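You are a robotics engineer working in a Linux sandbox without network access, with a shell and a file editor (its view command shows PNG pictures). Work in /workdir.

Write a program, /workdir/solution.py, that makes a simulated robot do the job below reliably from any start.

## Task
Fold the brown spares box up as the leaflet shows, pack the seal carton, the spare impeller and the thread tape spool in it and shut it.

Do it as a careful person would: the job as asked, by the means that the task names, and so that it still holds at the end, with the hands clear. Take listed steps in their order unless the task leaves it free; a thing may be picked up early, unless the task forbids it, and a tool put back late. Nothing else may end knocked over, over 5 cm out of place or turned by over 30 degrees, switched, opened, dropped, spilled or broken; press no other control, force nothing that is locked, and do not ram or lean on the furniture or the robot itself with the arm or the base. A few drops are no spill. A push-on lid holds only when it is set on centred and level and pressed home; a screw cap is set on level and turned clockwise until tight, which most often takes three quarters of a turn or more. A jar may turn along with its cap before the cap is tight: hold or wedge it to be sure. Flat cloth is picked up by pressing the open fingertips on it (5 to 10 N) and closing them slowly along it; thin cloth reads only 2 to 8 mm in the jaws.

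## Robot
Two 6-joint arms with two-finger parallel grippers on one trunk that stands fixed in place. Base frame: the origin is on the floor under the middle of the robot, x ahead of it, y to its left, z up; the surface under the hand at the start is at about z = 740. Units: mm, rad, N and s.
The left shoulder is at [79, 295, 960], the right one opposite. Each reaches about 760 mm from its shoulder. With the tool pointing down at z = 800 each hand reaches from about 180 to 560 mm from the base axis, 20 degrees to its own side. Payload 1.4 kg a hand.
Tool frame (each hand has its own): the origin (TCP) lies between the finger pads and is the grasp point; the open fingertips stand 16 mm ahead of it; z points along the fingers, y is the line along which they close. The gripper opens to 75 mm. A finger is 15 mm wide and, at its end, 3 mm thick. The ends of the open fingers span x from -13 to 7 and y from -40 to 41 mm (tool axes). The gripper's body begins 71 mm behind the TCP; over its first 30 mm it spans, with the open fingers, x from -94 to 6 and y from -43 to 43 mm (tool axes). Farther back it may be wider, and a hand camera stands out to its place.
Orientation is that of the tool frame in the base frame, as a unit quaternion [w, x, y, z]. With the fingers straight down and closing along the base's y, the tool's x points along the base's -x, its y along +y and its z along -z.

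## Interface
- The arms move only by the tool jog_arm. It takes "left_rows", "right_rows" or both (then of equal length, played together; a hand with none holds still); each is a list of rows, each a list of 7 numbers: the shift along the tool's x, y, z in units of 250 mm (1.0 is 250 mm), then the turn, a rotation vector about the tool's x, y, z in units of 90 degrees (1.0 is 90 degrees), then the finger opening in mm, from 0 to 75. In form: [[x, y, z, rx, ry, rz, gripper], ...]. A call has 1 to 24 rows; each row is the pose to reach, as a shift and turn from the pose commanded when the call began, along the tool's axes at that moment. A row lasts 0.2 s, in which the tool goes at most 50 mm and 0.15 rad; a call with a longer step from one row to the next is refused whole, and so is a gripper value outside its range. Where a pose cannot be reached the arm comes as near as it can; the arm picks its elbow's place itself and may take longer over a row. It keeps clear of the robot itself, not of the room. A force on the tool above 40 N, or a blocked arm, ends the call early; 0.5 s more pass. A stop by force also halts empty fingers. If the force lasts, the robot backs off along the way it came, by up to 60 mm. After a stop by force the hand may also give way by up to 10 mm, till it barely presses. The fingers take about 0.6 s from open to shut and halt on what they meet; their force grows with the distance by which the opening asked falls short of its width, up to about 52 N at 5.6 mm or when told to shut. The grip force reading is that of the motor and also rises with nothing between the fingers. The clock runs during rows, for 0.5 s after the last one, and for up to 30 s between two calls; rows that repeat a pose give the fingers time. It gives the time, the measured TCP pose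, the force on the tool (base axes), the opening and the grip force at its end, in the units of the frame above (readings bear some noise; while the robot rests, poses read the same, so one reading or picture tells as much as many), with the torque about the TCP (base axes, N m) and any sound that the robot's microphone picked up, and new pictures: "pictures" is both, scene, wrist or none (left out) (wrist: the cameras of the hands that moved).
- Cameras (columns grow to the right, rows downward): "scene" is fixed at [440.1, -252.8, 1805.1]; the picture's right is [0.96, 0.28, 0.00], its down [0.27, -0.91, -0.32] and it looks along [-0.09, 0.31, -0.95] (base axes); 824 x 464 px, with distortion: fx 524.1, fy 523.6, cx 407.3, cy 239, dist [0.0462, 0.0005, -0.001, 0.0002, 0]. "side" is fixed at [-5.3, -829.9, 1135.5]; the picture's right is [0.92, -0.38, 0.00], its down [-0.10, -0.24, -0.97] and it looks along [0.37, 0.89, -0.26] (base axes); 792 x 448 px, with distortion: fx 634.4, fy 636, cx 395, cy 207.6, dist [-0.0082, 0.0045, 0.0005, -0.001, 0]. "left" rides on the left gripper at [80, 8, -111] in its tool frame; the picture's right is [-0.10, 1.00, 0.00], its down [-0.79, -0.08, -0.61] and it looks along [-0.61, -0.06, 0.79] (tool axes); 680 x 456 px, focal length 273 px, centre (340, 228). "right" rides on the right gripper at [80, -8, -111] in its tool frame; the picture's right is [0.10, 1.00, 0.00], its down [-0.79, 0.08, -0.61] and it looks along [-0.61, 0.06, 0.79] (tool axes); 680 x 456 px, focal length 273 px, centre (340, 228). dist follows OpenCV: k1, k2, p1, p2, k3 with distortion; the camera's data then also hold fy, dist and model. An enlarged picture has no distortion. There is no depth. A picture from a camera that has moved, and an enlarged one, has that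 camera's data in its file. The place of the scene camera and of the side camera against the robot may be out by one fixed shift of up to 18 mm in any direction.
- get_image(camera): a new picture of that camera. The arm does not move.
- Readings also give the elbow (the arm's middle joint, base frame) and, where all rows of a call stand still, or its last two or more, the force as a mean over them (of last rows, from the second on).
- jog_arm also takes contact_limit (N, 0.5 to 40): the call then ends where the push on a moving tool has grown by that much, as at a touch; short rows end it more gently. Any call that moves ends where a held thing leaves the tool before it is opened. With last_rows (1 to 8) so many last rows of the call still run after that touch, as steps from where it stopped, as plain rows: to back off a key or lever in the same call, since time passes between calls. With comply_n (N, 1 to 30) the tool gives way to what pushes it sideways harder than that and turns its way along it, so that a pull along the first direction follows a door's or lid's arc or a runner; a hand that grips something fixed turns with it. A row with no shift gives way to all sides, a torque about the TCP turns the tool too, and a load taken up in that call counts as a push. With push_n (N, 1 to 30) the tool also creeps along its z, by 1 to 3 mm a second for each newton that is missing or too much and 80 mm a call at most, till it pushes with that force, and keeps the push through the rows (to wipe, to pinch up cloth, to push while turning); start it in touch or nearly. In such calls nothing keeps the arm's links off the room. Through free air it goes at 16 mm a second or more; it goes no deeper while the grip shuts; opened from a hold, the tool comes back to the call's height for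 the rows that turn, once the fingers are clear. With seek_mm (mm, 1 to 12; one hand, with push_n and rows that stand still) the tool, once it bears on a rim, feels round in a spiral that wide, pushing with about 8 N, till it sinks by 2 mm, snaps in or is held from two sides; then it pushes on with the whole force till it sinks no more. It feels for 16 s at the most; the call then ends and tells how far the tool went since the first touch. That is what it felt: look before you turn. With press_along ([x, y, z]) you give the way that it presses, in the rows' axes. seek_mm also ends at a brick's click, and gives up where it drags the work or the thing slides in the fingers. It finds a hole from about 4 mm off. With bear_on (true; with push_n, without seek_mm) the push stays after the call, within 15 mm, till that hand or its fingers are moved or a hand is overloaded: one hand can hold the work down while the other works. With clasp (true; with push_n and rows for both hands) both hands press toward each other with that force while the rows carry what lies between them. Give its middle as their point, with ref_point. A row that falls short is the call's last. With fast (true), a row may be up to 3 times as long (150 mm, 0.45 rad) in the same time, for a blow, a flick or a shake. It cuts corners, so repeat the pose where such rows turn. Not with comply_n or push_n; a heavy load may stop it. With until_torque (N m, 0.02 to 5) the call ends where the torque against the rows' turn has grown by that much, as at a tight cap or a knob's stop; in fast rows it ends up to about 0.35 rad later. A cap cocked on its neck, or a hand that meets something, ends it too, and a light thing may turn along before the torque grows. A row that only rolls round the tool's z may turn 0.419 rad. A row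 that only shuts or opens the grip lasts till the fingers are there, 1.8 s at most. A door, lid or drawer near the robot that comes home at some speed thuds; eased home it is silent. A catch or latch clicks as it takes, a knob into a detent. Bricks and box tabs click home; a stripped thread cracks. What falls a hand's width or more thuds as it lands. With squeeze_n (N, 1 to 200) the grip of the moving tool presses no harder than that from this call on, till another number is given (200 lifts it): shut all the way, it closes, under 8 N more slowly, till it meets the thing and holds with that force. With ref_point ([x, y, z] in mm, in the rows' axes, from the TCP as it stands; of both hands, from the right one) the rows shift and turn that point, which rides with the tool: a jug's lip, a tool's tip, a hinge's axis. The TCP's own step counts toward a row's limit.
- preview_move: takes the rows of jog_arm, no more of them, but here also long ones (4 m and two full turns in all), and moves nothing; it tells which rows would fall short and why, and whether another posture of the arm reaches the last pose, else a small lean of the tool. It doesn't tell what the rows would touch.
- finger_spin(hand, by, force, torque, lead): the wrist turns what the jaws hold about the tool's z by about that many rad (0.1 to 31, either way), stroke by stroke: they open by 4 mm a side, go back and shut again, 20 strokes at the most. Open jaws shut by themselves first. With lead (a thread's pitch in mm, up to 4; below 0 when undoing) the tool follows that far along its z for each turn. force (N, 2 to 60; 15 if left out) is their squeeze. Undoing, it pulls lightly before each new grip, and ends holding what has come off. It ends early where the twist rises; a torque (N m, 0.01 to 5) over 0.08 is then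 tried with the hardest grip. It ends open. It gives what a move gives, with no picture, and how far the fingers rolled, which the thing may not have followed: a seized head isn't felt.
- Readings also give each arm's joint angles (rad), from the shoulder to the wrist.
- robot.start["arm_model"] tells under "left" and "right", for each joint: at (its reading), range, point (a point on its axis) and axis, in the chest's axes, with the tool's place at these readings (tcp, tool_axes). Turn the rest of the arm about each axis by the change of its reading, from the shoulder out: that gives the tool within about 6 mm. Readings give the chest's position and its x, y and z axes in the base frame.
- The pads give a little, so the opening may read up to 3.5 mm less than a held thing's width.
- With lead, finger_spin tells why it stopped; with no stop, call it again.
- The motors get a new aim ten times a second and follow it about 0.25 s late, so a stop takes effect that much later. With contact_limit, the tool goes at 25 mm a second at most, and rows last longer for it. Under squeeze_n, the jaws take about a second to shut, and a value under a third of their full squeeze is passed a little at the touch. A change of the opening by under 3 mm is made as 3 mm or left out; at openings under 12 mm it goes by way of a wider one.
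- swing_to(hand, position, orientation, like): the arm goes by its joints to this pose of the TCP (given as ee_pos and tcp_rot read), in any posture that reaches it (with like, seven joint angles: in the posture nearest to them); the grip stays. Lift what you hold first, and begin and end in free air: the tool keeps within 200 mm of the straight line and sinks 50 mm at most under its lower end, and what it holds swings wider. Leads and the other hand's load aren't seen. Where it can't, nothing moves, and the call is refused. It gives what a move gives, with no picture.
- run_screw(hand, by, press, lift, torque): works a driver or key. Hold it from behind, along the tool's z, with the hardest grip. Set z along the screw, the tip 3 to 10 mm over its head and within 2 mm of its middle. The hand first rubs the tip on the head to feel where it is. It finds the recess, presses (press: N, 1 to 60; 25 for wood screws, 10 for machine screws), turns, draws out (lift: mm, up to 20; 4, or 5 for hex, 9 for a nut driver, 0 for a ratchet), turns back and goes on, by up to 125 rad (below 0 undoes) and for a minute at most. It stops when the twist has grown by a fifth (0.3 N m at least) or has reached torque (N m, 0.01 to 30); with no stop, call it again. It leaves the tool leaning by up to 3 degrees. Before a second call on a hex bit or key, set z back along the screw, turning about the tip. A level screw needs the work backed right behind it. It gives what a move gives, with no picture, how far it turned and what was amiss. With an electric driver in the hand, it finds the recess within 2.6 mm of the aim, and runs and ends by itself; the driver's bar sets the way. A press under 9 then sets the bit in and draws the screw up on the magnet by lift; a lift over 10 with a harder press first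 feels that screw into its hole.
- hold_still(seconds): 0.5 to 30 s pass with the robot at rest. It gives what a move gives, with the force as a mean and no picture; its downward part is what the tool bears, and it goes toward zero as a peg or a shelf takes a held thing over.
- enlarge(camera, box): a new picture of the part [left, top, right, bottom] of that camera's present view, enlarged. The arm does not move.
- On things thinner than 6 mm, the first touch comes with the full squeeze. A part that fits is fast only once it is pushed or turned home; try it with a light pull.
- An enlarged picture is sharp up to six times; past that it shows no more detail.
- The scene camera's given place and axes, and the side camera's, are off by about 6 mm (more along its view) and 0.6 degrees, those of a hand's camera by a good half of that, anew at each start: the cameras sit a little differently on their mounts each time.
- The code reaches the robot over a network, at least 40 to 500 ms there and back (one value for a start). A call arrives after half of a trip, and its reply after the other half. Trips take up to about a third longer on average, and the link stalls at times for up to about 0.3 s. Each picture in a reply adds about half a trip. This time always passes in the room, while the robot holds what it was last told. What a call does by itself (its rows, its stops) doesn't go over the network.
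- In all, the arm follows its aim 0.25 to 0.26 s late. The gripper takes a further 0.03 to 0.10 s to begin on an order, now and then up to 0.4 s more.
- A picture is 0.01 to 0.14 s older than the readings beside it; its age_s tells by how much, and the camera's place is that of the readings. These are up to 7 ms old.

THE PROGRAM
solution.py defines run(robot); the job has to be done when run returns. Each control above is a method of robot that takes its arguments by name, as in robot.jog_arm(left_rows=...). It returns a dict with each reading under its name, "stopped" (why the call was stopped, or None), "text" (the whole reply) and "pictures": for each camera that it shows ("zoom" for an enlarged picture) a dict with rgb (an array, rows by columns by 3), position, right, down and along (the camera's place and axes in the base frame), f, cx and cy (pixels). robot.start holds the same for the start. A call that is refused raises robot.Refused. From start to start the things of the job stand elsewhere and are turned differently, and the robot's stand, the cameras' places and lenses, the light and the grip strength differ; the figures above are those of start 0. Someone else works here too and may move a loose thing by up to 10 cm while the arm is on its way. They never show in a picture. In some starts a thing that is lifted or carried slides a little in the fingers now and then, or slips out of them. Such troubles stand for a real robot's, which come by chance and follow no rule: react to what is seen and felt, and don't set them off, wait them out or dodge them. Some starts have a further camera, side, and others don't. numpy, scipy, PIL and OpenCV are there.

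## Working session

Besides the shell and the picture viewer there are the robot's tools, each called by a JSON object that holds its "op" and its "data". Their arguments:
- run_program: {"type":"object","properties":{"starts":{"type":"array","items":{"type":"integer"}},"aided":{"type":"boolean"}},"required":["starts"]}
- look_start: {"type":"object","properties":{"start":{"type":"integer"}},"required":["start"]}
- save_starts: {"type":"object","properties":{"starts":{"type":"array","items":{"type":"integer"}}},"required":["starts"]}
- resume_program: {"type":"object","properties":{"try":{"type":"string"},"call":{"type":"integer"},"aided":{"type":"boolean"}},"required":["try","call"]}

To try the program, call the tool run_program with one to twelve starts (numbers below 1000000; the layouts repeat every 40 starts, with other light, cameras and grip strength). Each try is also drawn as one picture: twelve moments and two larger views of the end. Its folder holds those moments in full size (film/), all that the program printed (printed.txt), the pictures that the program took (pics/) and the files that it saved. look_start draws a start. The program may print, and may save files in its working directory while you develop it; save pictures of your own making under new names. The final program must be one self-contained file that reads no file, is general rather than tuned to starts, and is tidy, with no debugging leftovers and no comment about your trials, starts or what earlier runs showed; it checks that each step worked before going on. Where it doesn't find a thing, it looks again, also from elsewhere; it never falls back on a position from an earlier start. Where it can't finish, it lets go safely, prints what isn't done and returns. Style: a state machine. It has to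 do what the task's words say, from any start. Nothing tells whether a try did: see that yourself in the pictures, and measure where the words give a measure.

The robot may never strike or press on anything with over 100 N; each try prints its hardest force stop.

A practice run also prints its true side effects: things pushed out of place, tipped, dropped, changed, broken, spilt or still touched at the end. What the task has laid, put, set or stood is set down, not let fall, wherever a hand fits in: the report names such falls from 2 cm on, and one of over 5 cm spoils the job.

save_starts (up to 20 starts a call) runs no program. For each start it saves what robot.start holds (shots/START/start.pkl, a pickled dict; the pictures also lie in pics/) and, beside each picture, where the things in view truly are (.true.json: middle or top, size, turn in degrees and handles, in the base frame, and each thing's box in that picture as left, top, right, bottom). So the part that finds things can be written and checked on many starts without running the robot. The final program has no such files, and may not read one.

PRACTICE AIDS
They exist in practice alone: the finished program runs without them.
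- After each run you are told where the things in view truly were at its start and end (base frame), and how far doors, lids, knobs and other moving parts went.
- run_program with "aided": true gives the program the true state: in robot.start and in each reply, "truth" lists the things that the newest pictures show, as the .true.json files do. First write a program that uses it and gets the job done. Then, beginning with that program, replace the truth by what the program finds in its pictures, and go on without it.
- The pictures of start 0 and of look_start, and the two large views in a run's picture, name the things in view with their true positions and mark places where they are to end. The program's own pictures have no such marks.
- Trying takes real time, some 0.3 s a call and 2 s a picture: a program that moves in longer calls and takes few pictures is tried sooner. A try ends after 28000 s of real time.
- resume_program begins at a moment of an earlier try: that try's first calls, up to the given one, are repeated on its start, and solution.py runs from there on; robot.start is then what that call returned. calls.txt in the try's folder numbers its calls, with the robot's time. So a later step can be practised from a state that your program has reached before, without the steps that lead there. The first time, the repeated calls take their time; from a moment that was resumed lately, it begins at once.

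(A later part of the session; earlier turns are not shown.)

```bash
cd /workdir; sed -n 328,542p core.py
```

```text
        smooth = cv2.GaussianBlur(self.rgb.astype('f4'), (0, 0), 0.8)
        self.brown = smooth[..., 0] - smooth[..., 2]
        tint = np.log(smooth + 6)
        self.red, self.light, self.blue = tint[..., 0] - tint[..., 1], tint[..., 1], tint[..., 2] - tint[..., 1]
        self.card = np.where(self.red < .45, np.clip((self.red - self.blue - .26) / .08, -1, 1), -1)
        self.hidden = np.zeros(self.rgb.shape[:2], 'u1')

    def pixels(self, points, place, axes):
        d = (points - place) @ axes.T
        ab = d[..., :2] / np.maximum(d[..., 2:], 1)
        if self.lens is not None:
            k, r2, a, b = self.lens, (ab ** 2).sum(-1, keepdims=True), ab[..., :1], ab[..., 1:]
            ab = ab * (1 + k[0] * r2 + k[1] * r2 * r2) + np.concatenate(
                [2 * k[2] * a * b + k[3] * (r2 + 2 * a * a), k[2] * (r2 + 2 * b * b) + 2 * k[3] * a * b], -1)
        return ab * self.focal + self.centre

    def hide(self, points, place, axes, radius):
        """Marks what balls about these points cover."""
        depth = (points - place) @ axes[2]
        near = depth > 20
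        for (u, v), d in zip(self.pixels(points[near], place, axes).clip(-9e3, 9e3), depth[near]):
            cv2.circle(self.hidden, (int(u), int(v)), int(self.focal[0] * radius / d) + 2, 1, -1)

    def hide_hull(self, points, place, axes):
        hull = cv2.convexHull(self.pixels(points, place, axes).clip(-3e3, 3e3).astype('i4'))
        cv2.fillConvexPoly(self.hidden, hull, 1)
        cv2.polylines(self.hidden, [hull], True, 1, 12)

    def on_plane(self, pixels, height, place, axes):
        """Where the rays through these pixels meet a level plane."""
        ab = (np.asarray(pixels, float) - self.centre) / self.focal
        if self.lens is not None:
            ab = ab / (1 + self.lens[0] * (ab ** 2).sum(-1, keepdims=True) / (1 + 2 * self.lens[0] * (ab ** 2).sum(-1, keepdims=True)))
        rays = ab @ axes[:2] + axes[2]
        return place + rays * (height - place[2]) / np.minimum(rays[..., 2:], -1e-3)

    def match(self, evidence, inside, outside, near, reach, steps, place, axes):
        """The place (x, y, yaw) within reach of `near` at which points inside and outside a thing best suit a picture of evidence."""
        evidence = np.pad(np.where(self.hidden, 0, evidence), 1)
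        points, signs = np.vstack([inside, outside]), np.r_[np.ones(len(inside)), -np.ones(len(outside))]
        for step in steps:
            shifts = np.stack(np.meshgrid(*[np.arange(-r, r + 1, step) for r in reach[:2]], 0), -1).reshape(-1, 1, 3) + [*near[:2], BENCH]
            yaws, scores = near[2] + np.arange(-reach[2], reach[2] + 1e-3, step / 150), []
            for yaw in yaws:
                u, v = np.clip(self.pixels(points @ turn(Z, yaw).T + shifts, place, axes) + 1.5, 0, np.array(evidence.shape[::-1]) - 1).astype(int).T
                scores.append(signs @ evidence[v, u] / len(signs))
            i, j = np.unravel_index(np.argmax(scores), np.shape(scores))
            near, reach = np.array([*shifts[j, 0, :2], yaws[i]]), (step, step, step / 150)
        return near

    def seek(self, pixels, normals, reach):
        """How far along each normal the card ends, and how sharply."""
        steps = np.arange(-reach - 2, reach + 3)
        where = (pixels[:, None] + steps[None, :, None] * normals[:, None]).transpose(2, 0, 1)[::-1]
        along = (normals * [1, -1]).T[:, :, None]
        brown = np.mean([map_coordinates(self.brown, where + k * along, order=1, mode='nearest') for k in (-4, -2, 0, 2, 4)], 0)
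        fall = brown[:, :-2] - brown[:, 2:]
        fall[map_coordinates(self.hidden, where, order=0, mode='nearest')[:, 1:-1] > 0] = 0
        beyond = np.mean([map_coordinates(self.card, where + k * normals.T[::-1, :, None], order=1, mode='nearest') for k in (3, 5, 7)], 0)
        steps = steps[1:-1]
        best = (fall * np.interp(beyond[:, 1:-1], [0, .9], [1, .2]) * np.exp(-.35 * (steps / reach) ** 2))[:, 1:-1].argmax(1) + 1
        a, b, c = (fall[np.arange(len(fall)), best + k] for k in (-1, 0, 1))
        return steps[best] + np.clip(.5 * (a - c) / np.minimum(a - 2 * b + c, -1e-6), -.5, .5), b

    def finger_apex(self, near):
        """The end of the dark finger that is expected at this pixel, or None."""
        x, y = int(near[0]) - 25, int(near[1]) - 20
        patch = cv2.GaussianBlur(self.rgb[y:y + 60, x:x + 50].astype('f4'), (0, 0), .6)
        patch = cv2.resize(patch, None, fx=4, fy=4, interpolation=cv2.INTER_CUBIC).max(2)
        dark, bright = np.percentile(patch[-40:], 15), np.percentile(patch[:60], 30)
        mask = cv2.morphologyEx((patch < (dark + bright) / 2).astype('u1'), cv2.MORPH_OPEN, np.ones((7, 7)))
        count, labels, stats, _ = cv2.connectedComponentsWithStats(mask)
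        if count < 2 or bright < 1.5 * dark:
            return None
        rows, columns = np.nonzero(labels == 1 + np.argmax(stats[1:, 4]))
        top = rows.min()
        if top < 6:
            return None
        return np.array([x + (columns[rows < top + 8].mean() + .5) / 4 - 1, y + (top + .5) / 4 - 1])


class Belief:
    """A Kalman filter for the joints' offsets, the cameras' mounts, the box's place and its creases' angles."""

    OFFSET = {'left': slice(0, 6), 'right': slice(6, 12)}
    PLAY = {'left': slice(12, 18), 'right': slice(18, 24)}
    MOUNT = {'left': slice(24, 30), 'right': slice(30, 36), 'scene': slice(36, 42)}
    BOX = slice(42, 45)
    CREASE = {name: 45 + i for i, name in enumerate(NAMES[1:])}
    SLACK = np.r_[[.008] * 12, [0] * 12, [1.5, 1.5, 1.5, .004, .004, .004] * 3, 4, 4, .015, [2] * 14]    # for doubt in the model
    CREEP = np.r_[[0] * 45, [.5] * 14]
    APEXES = np.array([[5.7, -39.55, 16.5], [5.7, 39.55, 16.5]])

    def __init__(self):
        offsets, mount = rad([1.2, 1.2, 1.2, 2.2, 2, 2.2]), [3, 3, 4.5, .007, .007, .007]
        self.x = np.zeros(59)
        self.P = np.diag(np.r_[offsets, offsets, [1e-4] * 12, mount, mount, [12, 12, 14, .011, .011, .011],
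                               [300, 300, 3], [.1] * 14] ** 2)

    def renew(self, index, value, spread):
        """Forgets what was known about some entries."""
        self.x[index] = value
        self.P[index, :] = 0
        self.P[:, index] = 0
        index = np.arange(len(self.x))[index]
        self.P[index, index] = np.square(spread)

    def expect(self, spread=8, **angles):
        for name, angle in angles.items():
            self.renew(self.CREASE[name], angle, spread)

    def box_nudged(self, shift=6, angle=2):
        self.P[self.BOX, self.BOX] += np.diag([shift, shift, rad(angle)]) ** 2

    def offsets(self, hand, x=None):
        x = self.x if x is None else x
        return x[self.OFFSET[hand]] + x[self.PLAY[hand]]

    def box(self, x=None):
        bx, by, yaw = (self.x if x is None else x)[self.BOX]
        return turn(Z, yaw), np.array([bx, by, BENCH])

    def angles(self, x=None):
        x = self.x if x is None else x
        return {name: x[i] for name, i in self.CREASE.items()}

    def spread(self, name):
        return np.sqrt(self.P[self.CREASE[name], self.CREASE[name]])

    def camera(self, view, x=None):
        """The true place and axes of a view's camera."""
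        x = self.x if x is None else x
        mount = x[self.MOUNT[view.camera]]
        if view.camera == 'scene':
            return view.place + mount[:3], view.axes @ exp_rot(mount[3:]).T
        p, R = view.chain.links(view.q + self.offsets(view.camera, x))[:2]
        return p + R @ (view.mount + mount[:3]), view.mount_axes @ (R @ exp_rot(mount[3:])).T

    def jacobian(self, measure, x, entries):
        base, J = measure(x), None
        for i in entries:
            moved = x.copy()
            step = 1e-3 * np.sqrt(self.P[i, i]) + 1e-7
            moved[i] += step
            J = np.zeros((len(base), len(x))) if J is None else J
            J[:, i] = (measure(moved) - base) / step
        return base, J

    def posterior(self, J, weights, P):
        return np.linalg.solve(np.eye(len(P)) + P @ (J.T * weights) @ J, P)

    def update(self, measure, seen, noise, entries, gate=4):
        """Takes in a measurement unless it is too unlikely."""
        base, J = self.jacobian(measure, self.x, entries)
        error = seen - base
        if error @ np.linalg.solve(J @ self.P @ J.T + noise ** 2 * np.eye(len(error)), error) > gate ** 2:
            return False
        self.P = self.posterior(J, noise ** -2, self.P)
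        self.x = self.x + self.P @ J.T @ error / noise ** 2
        return True

    def see_fingers(self, view):
        """The open fingertips show how the camera sits on the hand."""
        index = self.MOUNT[view.camera]

        def measure(x):
            return view.pixels(self.APEXES, view.mount + x[index][:3], view.mount_axes @ exp_rot(x[index][3:]).T).ravel()

        seen = [view.finger_apex(near) for near in measure(self.x).reshape(2, 2)]
        return all(s is not None for s in seen) and self.update(
            measure, np.ravel(seen), 0.8, range(index.start, index.stop))

    def rim_pixels(self, view, x, panel, points):
        Rb, tb = self.box(x)
        poses = list(panel_poses(self.angles(x)).values())
        R, t = np.array([p[0] for p in poses])[panel], np.array([p[1] for p in poses])[panel]
        return view.pixels((np.einsum('nij,nj->ni', R, points) + t) @ Rb.T + tb, *self.camera(view, x))

    def silhouette(self, view, x):
        """Rim points at which the card should stand against something else, with their picture normals."""
        (Rb, tb), (place, axes), poses = self.box(x), self.camera(view, x), panel_poses(self.angles(x))
        eye, panel = Rb.T @ (place - tb), RIM[:, 0].astype(int)
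        R, t = (np.array([p[k] for p in poses.values()])[panel] for k in (0, 1))
        out, up = np.einsum('nij,nj->ni', R[:, :, :2], RIM[:, 3:]), R[:, :, 2]
        rays = np.einsum('nij,nj->ni', R[:, :, :2], RIM[:, 1:3]) + t + up * CARD / 2 - eye
        face = np.where((rays * out).sum(1) * (rays * up).sum(1) < 0, 1, -1)[:, None]
        points, rays = np.c_[RIM[:, 1:3], (1 + face) * CARD / 2], rays + face * up * CARD / 2
        across, depth = np.cross(rays, np.cross(out, up)), rays @ Rb.T @ axes[2]
        across *= (np.sign((across * (out + face * up)).sum(1)) * np.maximum(depth / view.focal[0], .6)
                   / (np.linalg.norm(across, axis=1) + 1e-9))[:, None]
        pixels, beside = (view.pixels((eye + r) @ Rb.T + tb, place, axes) for r in (rays, rays + across))
        along = view.pixels((eye + rays + np.cross(out, up)) @ Rb.T + tb, place, axes) - pixels
        normals = along[:, ::-1] * [1, -1] / (np.linalg.norm(along, axis=1, keepdims=True) + 1e-9)
        normals *= np.sign((normals * (beside - pixels)).sum(1))[:, None]
        keep = (depth > 30) & (np.linalg.norm(along, axis=1) * depth > .3 * view.focal[0]) & (pixels > 6).all(1) & (pixels < np.array(view.hidden.shape[::-1]) - 7).all(1)
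        keep[keep] = view.hidden[tuple(pixels[keep].astype(int).T[::-1])] == 0
        for k, wanted in ((-2, panel), (2.5, -1), (5, -1)):
            keep[keep] = first_hit(poses, eye, (rays + k * across)[keep]) == np.broadcast_to(wanted, keep.shape)[keep]
        return panel[keep], points[keep], pixels[keep], normals[keep]

    def see_box(self, view):
        """Fits the card's outline to a picture; gives the share of the outline that was found."""
        parts = [self.MOUNT[view.camera], self.BOX]
        if view.camera in HANDS:
            parts += [self.OFFSET[view.camera], self.PLAY[view.camera]]
        entries = [i for s in parts for i in range(s.start, s.stop)] + list(self.CREASE.values())
        x, widest, loose = self.x, None, self.P + np.diag(self.SLACK ** 2)
        for reach in (40, 25, 14, 8, 5, 3, 3):
            panel, points, pixels, normals = self.silhouette(view, x)
            if len(panel) < 15:
                return 0
            J = self.jacobian(lambda y: (self.rim_pixels(view, y, panel, points) * normals).sum(1), x, entries)[1]
            widest = widest or max(8, 3 * np.sqrt(np.percentile((J @ loose * J).sum(1), 90)))
            reach = int(min(reach, widest))
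            shift, sharp = view.seek(pixels, normals, reach)
```

```bash
cd /workdir; cat sv.py
```

```text
from itertools import islice
from core import *

# ---------------------------------------------------------------- the bench, the leaflet and the parts

BENCH_SIZE = 620, 1192
LEAFLET = np.array([(x, 192 * t, 265 * t) for x in range(-210, 211, 14) for t in np.linspace(0, 1, 24)])


def bench_colour(view, belief):
    """Redness, blueness and brightness of the bench round the box."""
    ring = np.array([(r * np.cos(a), r * np.sin(a), 0) for r in (190, 240, 290) for a in np.arange(0, 6.28, .05)]) + belief.box()[1]
    u, v = np.clip(view.pixels(ring, *belief.camera(view)), 0, np.array(view.red.shape[::-1]) - 1).astype(int).T
    colours = np.c_[view.red[v, u], view.blue[v, u], view.light[v, u]][(view.hidden[v, u] == 0) & (view.card[v, u] < 0)]
    greenest = np.argsort(colours[:, 0] + colours[:, 1])
    return np.median(colours[greenest[:len(greenest) // 2]], 0)


def find_bench(view, belief, colour):
    """The least and the greatest x and y of the bench's free top."""
    xs, ys = np.arange(40, 800, 4.), np.arange(-800, 960, 4.)
    ground = np.stack(np.meshgrid(xs, ys, BENCH, indexing='ij'), -1)[:, :, 0]
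    alike = (np.hypot(view.red - colour[0], view.blue - colour[1]) < .065) & (abs(view.light - colour[2]) < .6)
    evidence = np.where((view.card > 0) | (view.hidden > 0), 0, 2. * alike - 1)
    evidence = map_coordinates(evidence, view.pixels(ground, *belief.camera(view)).transpose(2, 0, 1)[::-1], order=0)
    front = np.argmax(np.cumsum(evidence[xs < 450][::-1, abs(ys - 50) < 400].mean(1))[::-1])
    length, rim = BENCH_SIZE[1] // 4, -np.ones(10)
    fit = np.convolve(np.minimum(evidence[front + 8:front + 110].mean(0), .1), np.r_[2 * rim, np.ones(length), 2 * rim], 'valid')
    corner = np.array([xs[front], ys[np.argmax(fit) + len(rim)]])
    return np.array([corner, corner + BENCH_SIZE])


def find_leaflet(view, belief, colour):
    """Points on the leaflet, which leans back from its foot."""
    evidence = np.clip((view.light - colour[2] + 3 * (view.red - colour[0]) - .27) / .1, -1, 1) * (view.card < 0)
    rim = [(x, 192 * t, 265 * t) for x in (-232, 232) for t in np.linspace(0, 1, 12)] + [(x, -20, 0) for x in range(-210, 211, 14)]
    place = view.match(evidence, LEAFLET[::7], rim, np.array([640, 150, -np.pi / 2]), (200, 360, rad(48)), (20, 5), *belief.camera(view))
    return LEAFLET @ turn(Z, place[2]).T + [*place[:2], BENCH]


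def circle(radius, height):
    return [(radius * np.cos(a), radius * np.sin(a), height) for a in np.arange(20) * np.pi / 10]


class Part:
    """A thing to be packed. The jaws close along its y; its place is its x, y and yaw."""

    name, corners, slot, is_round = '', None, None, True

    def __init__(self):
        self.place, self.moved_aside = None, False
        self.spot = None        # its place in the box frame, once it is packed
        self.corners = np.array(self.corners, float)
        self.width, self.height = np.ptp(self.corners[:, 1:], axis=0)
        footprint = fill(outline_of(self.corners)[:, :2], 6)
        self.body = np.vstack([np.insert(footprint, 2, z, axis=1) for z in np.linspace(0, self.height, 4)])

    def coloured(self, view):
        """Where a picture has this part's colours."""
        raise NotImplementedError

    def points(self, place, shape=None):
        return (self.body if shape is None else shape) @ turn(Z, place[2]).T + [*place[:2], BENCH + CARD * (self.spot is not None)]

    def find(self, view, camera, bounds, screened):
        """The part's place in a picture, or None."""
        mask = self.coloured(view) & (view.hidden == 0)
        against = np.where(mask | (view.hidden > 0) | (screened > 0), 0, np.where(view.card > 0, .3, 1)).astype('f4')
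        _, labels, stats, middles = cv2.connectedComponentsWithStats(cv2.morphologyEx(mask.astype('u1'), cv2.MORPH_CLOSE, np.ones((3, 3))))
        best = .55, None
        for label in 1 + np.flatnonzero(stats[1:, 4] > 40):
            place = np.array([*view.on_plane(middles[label], BENCH + self.height / 2, *camera)[:2], 0])
            if (place[:2] > bounds[0] - 20).all() and (place[:2] < bounds[1] + 20).all():
                score, place = self.fit(view, camera, (mask & (labels == label)) - against, place)
                expected = self.place is not None and np.linalg.norm(place[:2] - self.place[:2]) < 25
                best = max(best, (score + .3 * (expected and score > .55), place), key=lambda entry: entry[0])
        return best[1]

    def fit(self, view, camera, evidence, place):
        """Lays the part's outline over a patch of its colour; gives how well they agree, and the place."""
        def outline(place):
            return cv2.convexHull(view.pixels(self.points(place, self.corners), *camera).astype('f4'))[:, 0]

        hull = outline(place)
        size = np.ptp(hull, axis=0).max()
        if not (.25 < (evidence > 0).sum() / (cv2.contourArea(hull) + 1) < 1.6 and size < 300):
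            return 0, place
        scale, corner = 60 / size, hull.mean(0) - size
        patch = cv2.warpAffine(evidence, np.c_[scale * np.eye(2), -scale * corner], (120, 120))

        def inside(place):
            return cv2.fillConvexPoly(np.zeros((120, 120), 'u1'), np.round((outline(place) - corner) * scale * 16).astype('i4'), 1, shift=4) > 0

        def best_of(places):
            return max(places, key=lambda place: patch[inside(place)].sum())

        moves = np.eye(3)[:2] if self.is_round else np.diag([1, 1, .04])
        for step in (6, 4, 3, 2, 2, 1, 1, .5, .5):
            if step > 2 and not self.is_round:
                place = best_of([place + yaw * Z for yaw in rad(np.arange(-90, 90, 10))])
            for move in moves:
                place = best_of([place + k * step * move for k in (0, -1, 1, -2, 2)])
        covered = inside(place)
        hits, misses, spilt = patch[covered].clip(0).sum(), -patch[covered].clip(None, 0).sum(), patch[~covered].clip(0).sum()
        return hits / (hits + misses + spilt + 1) * (hits > .4 * covered.sum()), place


class Carton(Part):
    name, slot, is_round = 'seal carton', (-53, -4), False
    corners = list(product((-20, 20), (-27.5, 27.5), (0, 24)))

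    def coloured(self, view):
        return (view.blue > .12) & (view.blue - view.red > .24)


class Impeller(Part):
    name, slot = 'spare impeller', (-3, 28)
    corners = circle(26, 0) + circle(25, 11) + circle(7, 22)

    def coloured(self, view):
        return view.red > .42


class Spool(Part):
    name, slot = 'thread tape spool', (46, -14)
    corners = circle(27, 0) + circle(27, 18)

    def coloured(self, view):
        around = cv2.morphologyEx(view.light, cv2.MORPH_OPEN, np.ones((21, 21) if view.camera == 'scene' else (71, 71)))
        white = (view.light > np.maximum(around + .33, np.median(view.light[view.hidden == 0]) + .27)) & (abs(view.red - view.blue) < .27)
        return white | (view.red < -.33) & (view.blue < -.17)


class Scout:
    """Finds the bench and what is on it."""

    def __init__(self, rig):
        self.rig, self.belief = rig, rig.belief
        self.bench, self.parts = None, [Impeller(), Carton(), Spool()]

    def survey(self):
        for hand in HANDS:
            self.rig.park(hand)
        view = self.rig.overview()
        self.belief.x[Belief.BOX] = 440, 100, 0
        if not self.belief.find_box(view, (220, 360, np.pi), (20, 8, 3)):
            raise Trouble('the blank is not to be seen')
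        self.map_bench(view)
        for hand in HANDS:      # the hands' cameras also tell how the scene camera is off
            any(self.belief.explain([glance]) > .8 for glance in self.box_views(hand))
            self.rig.park(hand)
        self.belief.see_box(view)
        self.map_bench(view)
        for part in self.parts:
            self.locate(part)

    def map_bench(self, view):
        colour = bench_colour(view, self.belief)
        leaflet = self.rig.obstacles['leaflet'] = find_leaflet(view, self.belief, colour)
        view.hide(leaflet[::3], *self.belief.camera(view), 20)
        self.bench = find_bench(view, self.belief, colour)
        walls = shell([*self.bench[0] - 20, BENCH], [*self.bench[1] + 10, BENCH + 360], 14)
        self.rig.obstacles['walls'] = walls[(walls[:, :2] > self.bench[1] + 9).any(1)]
        self.spot_parts(view)

    def spot_parts(self, view):
        """Notes the places of those parts that a picture shows, and gives these parts."""
        camera, (R, t), seen = self.belief.camera(view), self.belief.box(), []
        view.hide(self.rig.obstacles['leaflet'], *camera, 20)
        screened = np.zeros_like(view.hidden)       # by the walls that show their outsides
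        for name, (Rp, tp) in panel_poses(self.belief.angles()).items():
            if (camera[0] - t - R @ tp) @ R @ Rp[:, 2] < 0:
                corners = (np.insert(PANELS[name][3], 2, 0, axis=1) @ Rp.T + tp) @ R.T + t
                cv2.fillPoly(screened, [view.pixels(corners, *camera).clip(-3e3, 3e3).astype('i4')], 1)
        for part in self.parts:
            place = part.find(view, camera, self.bench, screened)
            if place is None:
                continue
            if part.place is not None:      # of the yaws that look alike, the nearest
                place[2] = part.place[2] + (not part.is_round) * ((place[2] - part.place[2] + np.pi / 2) % np.pi - np.pi / 2)
            spot = np.array([*(place[:2] - t[:2]) @ R[:2, :2], place[2] - self.belief.x[Belief.BOX][2]])
            packed = self.belief.angles()['F'] > 80 and (abs(spot[:2]) < (80, 60)).all()
            if view.camera in HANDS or not (packed and part.spot is not None and np.linalg.norm(spot[:2] - part.spot[:2]) < 12):
                self.put_down(part, place, spot if packed else None)
            seen.append(part)
        return seen

    def put_down(self, part, place, spot=None):
        """Notes where a part lies: on the bench, in the box, or, with no place, nowhere that is known."""
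        part.place, part.spot = place, spot
        self.rig.obstacles.pop(part.name, None)
        if place is not None and spot is None:
            self.rig.obstacles[part.name] = part.points(place)

    def viewpoints(self, hand, target):
        """Takes a hand to one pose after the other from which its camera sees a point of the bench."""
        chain = self.rig.arms[hand].chain
        self.rig.park(other(hand))
        for swerve, back, up in ((0, 60, 160), (40, 110, 150), (-40, 110, 150), (0, 220, 200), (0, 60, 230)):
            away = (chain.foot - target) * [1, 1, 0]
            back, away = max(back, np.linalg.norm(away) - 430), turn(Z, rad(swerve)) @ unit(away)
            tip, R = (target + back * away) * [1, 1, 0] + (BENCH + up) * Z, upright(away, np.clip((back - 130) / 8, 0, 20))
            q = chain.solve(tip, R, .05)
            if q is not None and self.rig.clearance(hand, q, 75, self.rig.surroundings(hand)) > 30:
                with suppress(Trouble):
                    self.rig.travel(hand, tip, R, 75)
                    yield self.rig.glance(hand)

    def nearer_hand(self, point):
        return min(HANDS, key=lambda hand: np.linalg.norm(self.rig.arms[hand].chain.foot - point))

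    def box_views(self, hand):
        R, t = self.belief.box()
        return self.viewpoints(hand, t + 30 * R[:, 1])

    def look_round(self, outcomes):
        """Finds the box and the angles of its creases anew, from above and from both sides."""
        bent = {name: angle for name, angle in self.belief.angles().items() if abs(angle) > 8 or any(name in known for known in outcomes)}
        guesses, views = [{**bent, **outcome} for outcome in ({}, *outcomes)], [self.rig.overview()]
        self.belief.box_nudged()
        self.belief.explain(views, guesses)
        for hand in HANDS:
            views += islice(self.box_views(hand), 1)
        self.belief.box_nudged(2, 1)
        if self.belief.explain(views, guesses, 1) < .5:
            raise Trouble('the box is not to be made out')

    def locate(self, part):
        """Searches the bench and the box for a part whose place is not known."""
        if part.place is not None:
            return
        for hand in HANDS:
            self.rig.park(hand)
        if part in self.spot_parts(self.rig.overview()):
            return
        targets = [self.belief.box()[1]] + [np.array([*self.bench[0] + (x, y), BENCH]) for y in (160, 420, 700, 980) for x in (130, 380)]
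        for count, target in product((1, 3), targets):
            if any(part in self.spot_parts(view) for view in islice(self.viewpoints(self.nearer_hand(target), target), count)):
                return
        raise Trouble(f'the {part.name} is not to be seen')
```

```bash
cd /workdir; sed -n 1,420p job.py
```

```text
from collections import Counter
from enum import Enum
from itertools import compress, islice, product
from scipy.ndimage import distance_transform_edt
from scipy.sparse import csr_matrix
from scipy.sparse.csgraph import dijkstra
from core import *
from sv import *

# ---------------------------------------------------------------- ways of laying a hand on the box
# A pose is the place of the fingertips and the tool's axes, in the box frame.

FLAT_WIDTH = {'L': 54.7, 'R': 54.7, 'F': 55, 'I': 52.6, 'flap': 46.1, 'LW': 46, 'RW': 46}


def sin(angle):
    return np.sin(rad(angle))


def cos(angle):
    return np.cos(rad(angle))


def heading(angle):
    return np.array([cos(angle), sin(angle), 0])


def ray(angle):
    return np.array([cos(angle), sin(angle)])


def between(a, b, step):
    """Values from after a up to b, no more than step apart."""
    return np.linspace(a, b, int(abs(b - a) / step) + 2)[1:]


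def filled_in(path, count):
    """So many rows from each row of a table to the next."""
    return [row for a, b in zip(path, path[1:]) for row in np.linspace(a, b, count + 1)[1:]]


def springs_back_to(angle):
    """Where a crease comes to rest after it was held at this angle."""
    return 0.635 * angle - 6


class Way:
    """One way to do a step: its cost, its telling poses with their finger openings, and the panels it touches."""

    cost, hands, touches, rests = 0, HANDS, (), ('base',)
    held = None     # how many of the poses are taken while the other hand holds the box
    outcomes = ()   # crease angles that it may leave behind when it goes wrong

    def keys(self):
        raise NotImplementedError


class Across(Way):
    """The jaws across the crease of a panel that lies flat: x runs outward from the crease, w up."""

    def __init__(self, name, side, lean, along=0):
        _, point, out, _ = PANELS[name]
        self.name, self.width, self.out = name, FLAT_WIDTH[name], np.array([*out, 0.])
        self.axis = np.cross(self.out, Z)
        self.origin = np.array([*point, 6 * abs(sin(lean))]) + along * self.axis
        self.R = upright(side * self.axis, lean)
        self.outer = np.sign(self.R[:, 1] @ self.out)
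        self.cost, self.touches, self.rests = 0.3 * abs(lean), (name,), ('base', name)
        self.outcomes = [{name: angle} for angle in (0, 20, 42, 65, 88)]
        self.label = (name, side, lean, along)

    def pose(self, x, w, tilt, y=0):
        """The point that lies y outward of the middle between the tips is at (x, w); the hand tilts inward."""
        R = turn(self.axis, rad(tilt)) @ self.R
        return self.origin + x * self.out + w * Z - y * self.outer * R[:, 1], R

    def polar(self, radius, angle):
        """The shut fingers lie along the panel."""
        return self.pose(radius * cos(angle), CARD / 2 + radius * sin(angle), angle - 90)


class Pinch(Across):
    """The inner finger holds the crease down while the outer one takes the edge up."""

    TILT = 44

    def keys(self):
        return [(self.pose(20, 30, -4), 75), (self.pose(20, 0, -4), 75), (self.pose(0, 3, Pinch.TILT, -26), 52),
                (self.pose(5, 45, 5, -37), 75)]


class Swing(Across):
    """The fingers take the lifted edge by its faces and turn it past upright."""

    TILT, FULL, FLAP, PART = -25, 149, 124, 104

    def __init__(self, name, side, lean, top):
        super().__init__(name, side, lean)
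        self.top, self.cost = top, self.cost + 22 * (top == self.PART)
        self.label += (top,)

    def viewing(self):
        return self.pose(-25, 85, 15)

    def keys(self):
        return [(self.pose(self.width + 14, 40, self.TILT, 16), 32), (self.pose(self.width - 8, 6, self.TILT, 16), 32),
                *[(self.polar(self.width - 14, angle), 3) for angle in between(90, self.top, 35)],
                (self.polar(self.width + 15, 80), 40), (self.viewing(), 75)]


class Stand(Swing):
    """A pinch and then a swing."""

    def keys(self):
        return Pinch.keys(self) + super().keys()


class Grasp(Way):
    """The fingers take a standing side, ear or wing by its faces from above."""

    GAP = 36

    def __init__(self, name, angles, flip, lean):
        self.name, self.angles, self.touches, self.cost = name, angles, (name, name[0]), 0.3 * abs(lean)
        up = np.array([1. if name[0] == 'R' else -1., 0, 0])
        self.point = np.array({'': (123, 0), 'B': (123, 103), 'F': (123, -103), 'W': (108, 196)}[name[1:]] + (CARD / 2,)) * [up[0], 1, 1]
        self.R = turn(Z, rad(lean)) @ np.array([flip * Y, np.cross(-up, flip * Y), -up]).T
        self.outcomes = [{name: angle} for angle in (-10, 20, 55, 87)]
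        self.label = (name, flip, lean)

    def pose(self, back=0, **angles):
        R, t = panel_poses({**self.angles, **angles})[self.name]
        return R @ (self.point - back * self.R[:, 2]) + t, R @ self.R

    def keys(self):
        return [(self.pose(40), self.GAP), (self.pose(), self.GAP)]


class EarTurn(Grasp):
    """The jaws come down already turned a little; shutting them brings the ear there."""

    SIDE, FIRST, TOP = 87, 22, 148

    def at(self, angle, back=0):
        return self.pose(back, **{self.name[0]: self.SIDE, self.name: angle})

    def start(self):
        return min(self.angles[self.name] + self.FIRST, max(self.angles[self.name], 45))

    def first(self, back=0):
        return self.pose(back, **{self.name: self.start()})

    def keys(self):
        return [(self.first(40), 62), (self.first(), 62), (self.at(60), 3), (self.at(90), 3), (self.at(120), 3), (self.at(self.TOP), 3), (self.at(80, 40), 24)]


class Lift(Grasp):
    """A wing serves as the handle by which the lid and the back wall come off the bench."""

    TOP = 60

    def __init__(self, name, angles, flip, lean):
        super().__init__(name, angles, flip, lean)
        self.touches, self.rests, self.outcomes = (name,), ('base', 'B'), [{'B': angle} for angle in (0, 22, 45)]

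    def keys(self):
        return super().keys() + [(self.pose(B=self.TOP), 3), (self.pose(40, B=springs_back_to(self.TOP)), self.GAP)]


class WallGrasp(Way):
    """The fingers take the finished front wall by its faces."""

    GAP, touches = 36, ('F', 'T', 'I', 'LF', 'RF')

    def __init__(self, u, flip, lean):
        self.tip, self.R, self.cost = np.array([u, -63, 38.]), upright(flip * X, lean), 0.2 * abs(lean)
        self.label = ('wall', u, flip, lean)

    def pose(self, back=0):
        return self.tip - back * self.R[:, 2], self.R

    def keys(self):
        return [(self.pose(45), self.GAP), (self.pose(), self.GAP)]


def wall_grasps():
    return [WallGrasp(flip * u, flip, lean) for flip in (1, -1) for u in (0, 45) for lean in (-15, 0, 18, 36)]


class Shut(Way):
    """The jaws straddle the lid's far crease. The rear finger pushes the lid over, the front one bends the flap inward."""

    # the angles of the back wall and of the lid, the hand's tilt toward the front, the opening
    RAISE = np.array([(20, 0, -35, 75), (88, 0, -35, 75), (90, 12, -40, 75)])
    CLOSE = np.array([(90, 12, -40, 75), (90, 12, -40, 56), (90, 12, -31, 46), (90, 12, -21, 34), (90, 13, -19, 32), (90, 40, 9, 32),
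                      (89, 74, 40, 32), (90, 74, 25, 44), (90, 76, 5, 58), (90, 93, 0, 60)], float)
    REACH, touches, held = 31, ('lid', 'flap', 'LW', 'RW', 'F', 'T', 'I', 'LF', 'RF'), 4
    SHUT = dict(B=88, lid=94, flap=86)
    outcomes = [dict(B=wall, lid=lid, flap=72) for wall, lid in ((22, 0), (50, 0), (55, 20), (60, 45), (84, 62), (87, 80))] + [SHUT]

    def __init__(self, angles, side, lean, u):
        self.start, self.u, self.cost = (angles['B'], angles['lid'], -35, 75), u, 0.3 * abs(lean) + 0.1 * abs(u)
        self.R, self.lower = upright(side * X, lean), 6 * abs(sin(lean))
        self.rear = np.sign(self.R[1, 1])
        self.label = ('shut', side, lean, u)

    def at(self, wall, lid, tilt, gap, back=0):
        R, t = panel_poses({'B': wall, 'lid': lid})['lid']
        tool, slope = turn(X, rad(tilt)) @ self.R, turn(X, rad(max(wall + lid, 90 + tilt)))
        rear_tip = R @ [self.u, 244.5, CARD / 2] + t - slope @ [0, self.REACH, CARD / 2] + (self.lower + back) * turn(X, rad(tilt))[:, 2]
        return rear_tip - self.rear * gap / 2 * tool[:, 1], tool

    def push(self, wall, lid, tilt, gap):
        """The force that turns the lid, and that which keeps the jaws from riding up over the crease."""
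        return 1.2 * turn(X, rad(wall + lid))[:, 2] - np.interp(gap, [34, 46], [2.5, 0]) * turn(X, rad(tilt))[:, 2]

    def keys(self):
        return [(self.at(*self.start, 70), 75), *[(self.at(*k), k[3]) for k in (self.start, *self.CLOSE[[0, 4, 5, 6, 9]])],
                (self.at(*self.CLOSE[-1], 60), 75)]


class PressShut(Shut):
    """The flap is in; the lid only has to go down."""

    def keys(self):
        return [(self.at(*self.CLOSE[-2], 50), 75), (self.at(*self.CLOSE[-1]), 60)]


class Hold(Way):
    """Both fingertips press the blank on the bench."""

    GAP = 70

    def __init__(self, panel, v, direction, lean):
        self.tip = np.array([0, v, CARD + 6 * abs(sin(lean))])
        self.R, self.cost, self.rests = upright(heading(direction), lean), 0.15 * abs(lean), ('base', panel)
        self.label = (panel, v, direction, lean)

    def pose(self, up=0):
        return self.tip + up * Z, self.R

    def keys(self):
        return [(self.pose(30), self.GAP), (self.pose(), self.GAP)]


def holds(*spots):
    return [Hold(*spot, direction, lean) for spot in spots for direction in range(0, 360, 30) for lean in (-15, 0, 20, 36)]


class Roll(Across):
    """The front wall: it is pushed up, its top crease is broken, and its inner wall is rolled over."""

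    # the wall's angle, that of both top creases together, the hand's tilt, the push inward and downward
    RISE = np.array([(0, 22, -28, 0, 0), (15, 38, -28, 1.5, -1), (35, 45, -25, 2, -.5), (60, 42, -20, 2, .5), (85, 40, -15, 2, 1.5)])
    # the outer fingertip's height, the hand's tilt, the opening, the push inward and downward
    TUCK = np.array([(48, -40, 75, 3.5, 0), (48, -40, 50, 3, .5), (47, -20, 48, 2, 2), (43, 0, 46, 1, 3), (29, 0, 40, 0, 3.5), (9, 0, 36, 0, 3)])
    LOW, TOP, LOCKED = 22, 100, dict(F=89.6, T=81, I=98.4)

    def __init__(self, side, lean):
        super().__init__('F', side, lean)
        self.touches, self.rests = ('F', 'T', 'I', 'LF', 'RF'), ('base', 'F', 'I')
        self.outcomes = [dict(zip('FTI', angles)) for angles in (
            (0, 0, 20), (25, 2, 22), (50, 2, 22), (22, 52, 20), (18, 75, 32), (50, 55, 25), (55, 60, 55))] + [self.LOCKED]

    def on_edge(self, wall, bend, tilt, off=0):
        """The shut fingers lie against the inner wall's edge."""
        edge = 55 * ray(wall) + 6.9 * ray(wall + 10) + 52.6 * ray(wall + bend) + 1.5 * ray(wall + bend - 90) + [0, 1.5]
        return self.pose(*(edge - min(11, edge[1] - 6) * ray(max(wall + bend, 102 + tilt)) + [off, 0]), tilt, -1.5)

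    def deep(self, wall, top, back=0):
        """The jaws hold the inner wall and the wall's top as one; their tips lie just short of the top crease."""
        return self.pose(*(55 * ray(wall) + (back + 1) * ray(wall + top) + [0, 1.5]), wall + top - 90)

    def behind(self, wall, off=0, back=0):
        """The jaws are wide open, the outer finger lies behind the wall's top."""
        tilt = np.interp(wall, [40, 80], [-25, self.TUCK[0, 1]])
        top = 55.5 * ray(wall) + 1.5 * ray(wall - 90) + [off, 1.5]
        return self.pose(*(top - np.interp(wall, [25, 60], [6, 9]) * ray(max(wall, 90 + tilt)) + back * ray(90 + tilt)), tilt, 37.5)

    def astride(self, height, tilt, gap):
        """The outer finger keeps the wall upright, the inner one bears on the inner wall."""
        return self.pose(2.5 + tilt / 40, height, tilt, gap / 2)

    def keys(self):
        return ([(self.on_edge(0, 45, -28, 25), 0), *[(self.on_edge(*k[:3]), 0) for k in self.RISE[::2]], (self.deep(52, 22, 80), 40),
                 (self.deep(self.LOW, self.TOP), 3), (self.behind(30, 10, 60), 75), (self.behind(30), 75)]
                + [(self.astride(*k[:3]), k[2]) for k in self.TUCK[[0, 3]]] + [(self.astride(w, 0, 40), 40) for w in (7, 80)])


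class Take:
    """The jaws round a part; the direction of the hand's camera is in the part's frame."""

    def __init__(self, direction, lean):
        self.direction, self.lean = direction, lean
        self.tip, self.R = (3.5 + 6 * abs(sin(lean))) * Z, upright(heading(direction), lean)

    def pose(self, place, up=0):
        return self.tip + [*place[:2], BENCH + up], turn(Z, place[2]) @ self.R


class Put(Way):
    """A part is lowered into the box, as near to its slot as the walls and the other parts let it and the fingers."""

    WALLS = np.array([(-85, -58), (85, 61.5)])
    FLOOR = np.array([(-81, -53), (81, 61.5)])      # what the wings and the flap leave free
    CLEAR = 72                                      # a part is edged this far from the middle, well out of the wings' way
    ABOVE, touches = 70, ('L', 'R', 'F', 'T', 'I', 'LF', 'RF', 'LB', 'RB')

    def __init__(self, part, direction, lean, hands, others):
        self.take, self.hands, self.gap = Take(direction, lean), hands, part.width + 8
        fingers = (hand_points(self.gap) - TIP * Z) @ self.take.R.T + self.take.tip + CARD * Z
        fingers = fingers[fingers[:, 2] < 61]
        low = np.maximum(self.WALLS[0] - fingers[:, :2].min(0), self.FLOOR[0] - part.body[:, :2].min(0)) + 3.5
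        high = np.minimum(self.WALLS[1] - fingers[:, :2].max(0), self.FLOOR[1] - part.body[:, :2].max(0)) - 3.5
        spots = np.insert(np.clip(np.mgrid[-8:9:2, -12:13:6].reshape(2, -1).T + part.slot, low, high), 2, 0, axis=1)
        moving = np.vstack([fingers[fingers[:, 2] < 34], part.body[part.body[:, 2] == 0] + 2 * CARD * Z])
        room = np.minimum(others.query(spots[:, None] + moving, distance_upper_bound=9)[0].min(1), 8)
        costs = np.abs(spots[:, :2] - part.slot) @ [1.2, .7] + 4 * (8 - room)
        best = np.argmin(costs)
        self.spot, self.cost = spots[best], costs[best] + .1 * abs(lean)
        self.fits = (low <= high).all() and room[best] > 2.5 and abs(self.spot[0] - part.slot[0]) < 9
        self.final = np.array([np.clip(self.spot[0], *np.array([-1, 1]) * (self.CLEAR - part.body[:, 0].max())), *self.spot[1:]])
        self.label = (part.name, direction, lean, self.spot[:2], round(room[best], 1))

    def pose(self, up=0, spot=None):
        return self.take.pose(self.spot if spot is None else spot, CARD + up - BENCH)

    def keys(self):
        return [(self.pose(self.ABOVE), self.gap), (self.pose(), self.gap)]


def place_frames(places):
    """Rotations and shifts of box frames from rows of x, y and yaw."""
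    c, s, zero = np.cos(places[:, 2]), np.sin(places[:, 2]), np.zeros(len(places))
    return np.stack([c, -s, zero, s, c, zero, zero, zero, zero + 1], -1).reshape(-1, 3, 3), np.c_[places[:, :2], zero + BENCH]


# ---------------------------------------------------------------- where to do a step

class Planner:
    """Finds a hand and a way for a step, a place for the box at which there is one, and a route to that place."""

    AXES = np.arange(220, 680, 20), np.arange(-380, 400, 20), rad(np.arange(0, 360, 10))
    CORNER, VOXEL, VOXELS = np.array([-100, -800, BENCH]), 8, (140, 200, 48)
    LEVER = np.array([1, 1, 170])       # a turn of one radian counts as so many millimetres

    def __init__(self, rig, scout):
        self.rig, self.belief, self.scout = rig, rig.belief, scout
        self.resting = {hand: arm.chain.surface(arm.chain.solve(*rig.REST[hand]), 75, KEPT_CLEAR) for hand, arm in rig.arms.items()}
        self.field = self.things = None
        self.chosen, self.failed = [], []       # hands with the first poses of their ways

    def note_failure(self):
        self.failed, self.chosen = self.failed + self.chosen, []

    def failures(self, hand, way):
        """How often much the same way has gone wrong."""
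        return sum(hand == h and np.linalg.norm(way.tips[0] - w.tips[0]) < 25 and np.trace(way.turns[0].T @ w.turns[0]) > 2.98 for h, w in self.failed)

    def voxels(self, points):
        return tuple(np.moveaxis(np.clip((points - self.CORNER) / self.VOXEL + .5, 0, np.array(self.VOXELS) - 1).astype(int), -1, 0))

    def map_room(self):
        """Maps how far each point lies from the robot's trunk and from the things on the bench."""
        empty, self.things = np.ones(self.VOXELS, bool), cKDTree(np.vstack([self.CORNER, *self.rig.obstacles.values()]))
        empty[self.voxels(self.things.data)] = False
        points = np.moveaxis(np.indices(self.VOXELS), 0, -1) * self.VOXEL + self.CORNER
        self.field = np.minimum(distance_transform_edt(empty) * self.VOXEL, trunk_distance(points))

    def room(self, points, places):
        """How far points that go with the box stay from all else."""
        R, t = place_frames(places)
        return self.field[self.voxels(points @ R.transpose(0, 2, 1) + t[:, None])].min(1)

    def on_bench(self, places, names, margin):
        R, t = place_frames(places)
        corners = R[:, :2, :2] @ np.vstack([PANELS[name][3] for name in names]).T + t[:, :2, None]
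        return (corners.min(2) > self.scout.bench[0] + margin).all(1)

    def free(self, places):
        """How much room the box has at these places; none where it would not lie safely on the bench."""
        points = panel_points(self.belief.angles())
        points = np.vstack([points[::60], outline_of(points), outline_of(points[points[:, 2] < 12], 20)])
        return np.where(self.on_bench(places, ('base', 'B'), -30), self.room(points, places), -1)

    def clear_of_box(self, ways):
        """Those ways in which the hand keeps off the panels that it is not to touch."""
        angles, trees, kept = self.belief.angles(), {}, []
        for way in ways:
            if way.touches not in trees:
                points = panel_points(angles, [name for name in NAMES if name not in way.touches])
                trees[way.touches] = cKDTree(np.vstack([points[points[:, 2] > 12], [0, 0, 1e4]]))
            poses, way.gaps = zip(*way.keys())
            way.tips, way.turns = map(np.array, zip(*poses))
            hands = np.array([(hand_points(gap) - TIP * Z) @ R.T + tip for (tip, R), gap in zip(poses, way.gaps)])
            way.points, way.while_held = hands.reshape(-1, 3), hands[:way.held].reshape(-1, 3)
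            room = trees[way.touches].query(way.points, distance_upper_bound=20)[0].min()
            if room > 6 and hands[:, -len(HAND_BODY):, 2].min() > 10:
                way.penalty = way.cost + 20 - min(room, 20)
                way.outline = np.vstack([outline_of(way.points[way.points[:, 2] < top]) for top in (way.points[:, 2].min() + 25, 125, 999)
                                         if top > way.points[:, 2].min()])
                kept.append(way)
        return kept

    def pair(self, ways, holding):
        """Notes for each way which holds leave it room."""
        for way in ways:
            tree = cKDTree(way.while_held)
            way.holds = np.array([tree.query(hold.points[::3], distance_upper_bound=30)[0].min() > 22 for hold in holding], bool)

    def joints(self, hand, way, places):
        R, t = place_frames(places)
        q, slack = self.rig.arms[hand].chain.inverse(way.tips @ R.transpose(0, 2, 1) + t[:, None], R[:, None] @ way.turns,
                                                     self.belief.offsets(hand))
        return q, slack.min(1)

    def reaches(self, hand, ways, places, wanted):
        """For each way and place, whether the hand gets there."""
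        good = np.zeros((len(ways), len(places)), bool)
        for row, way in zip(good, ways):
```

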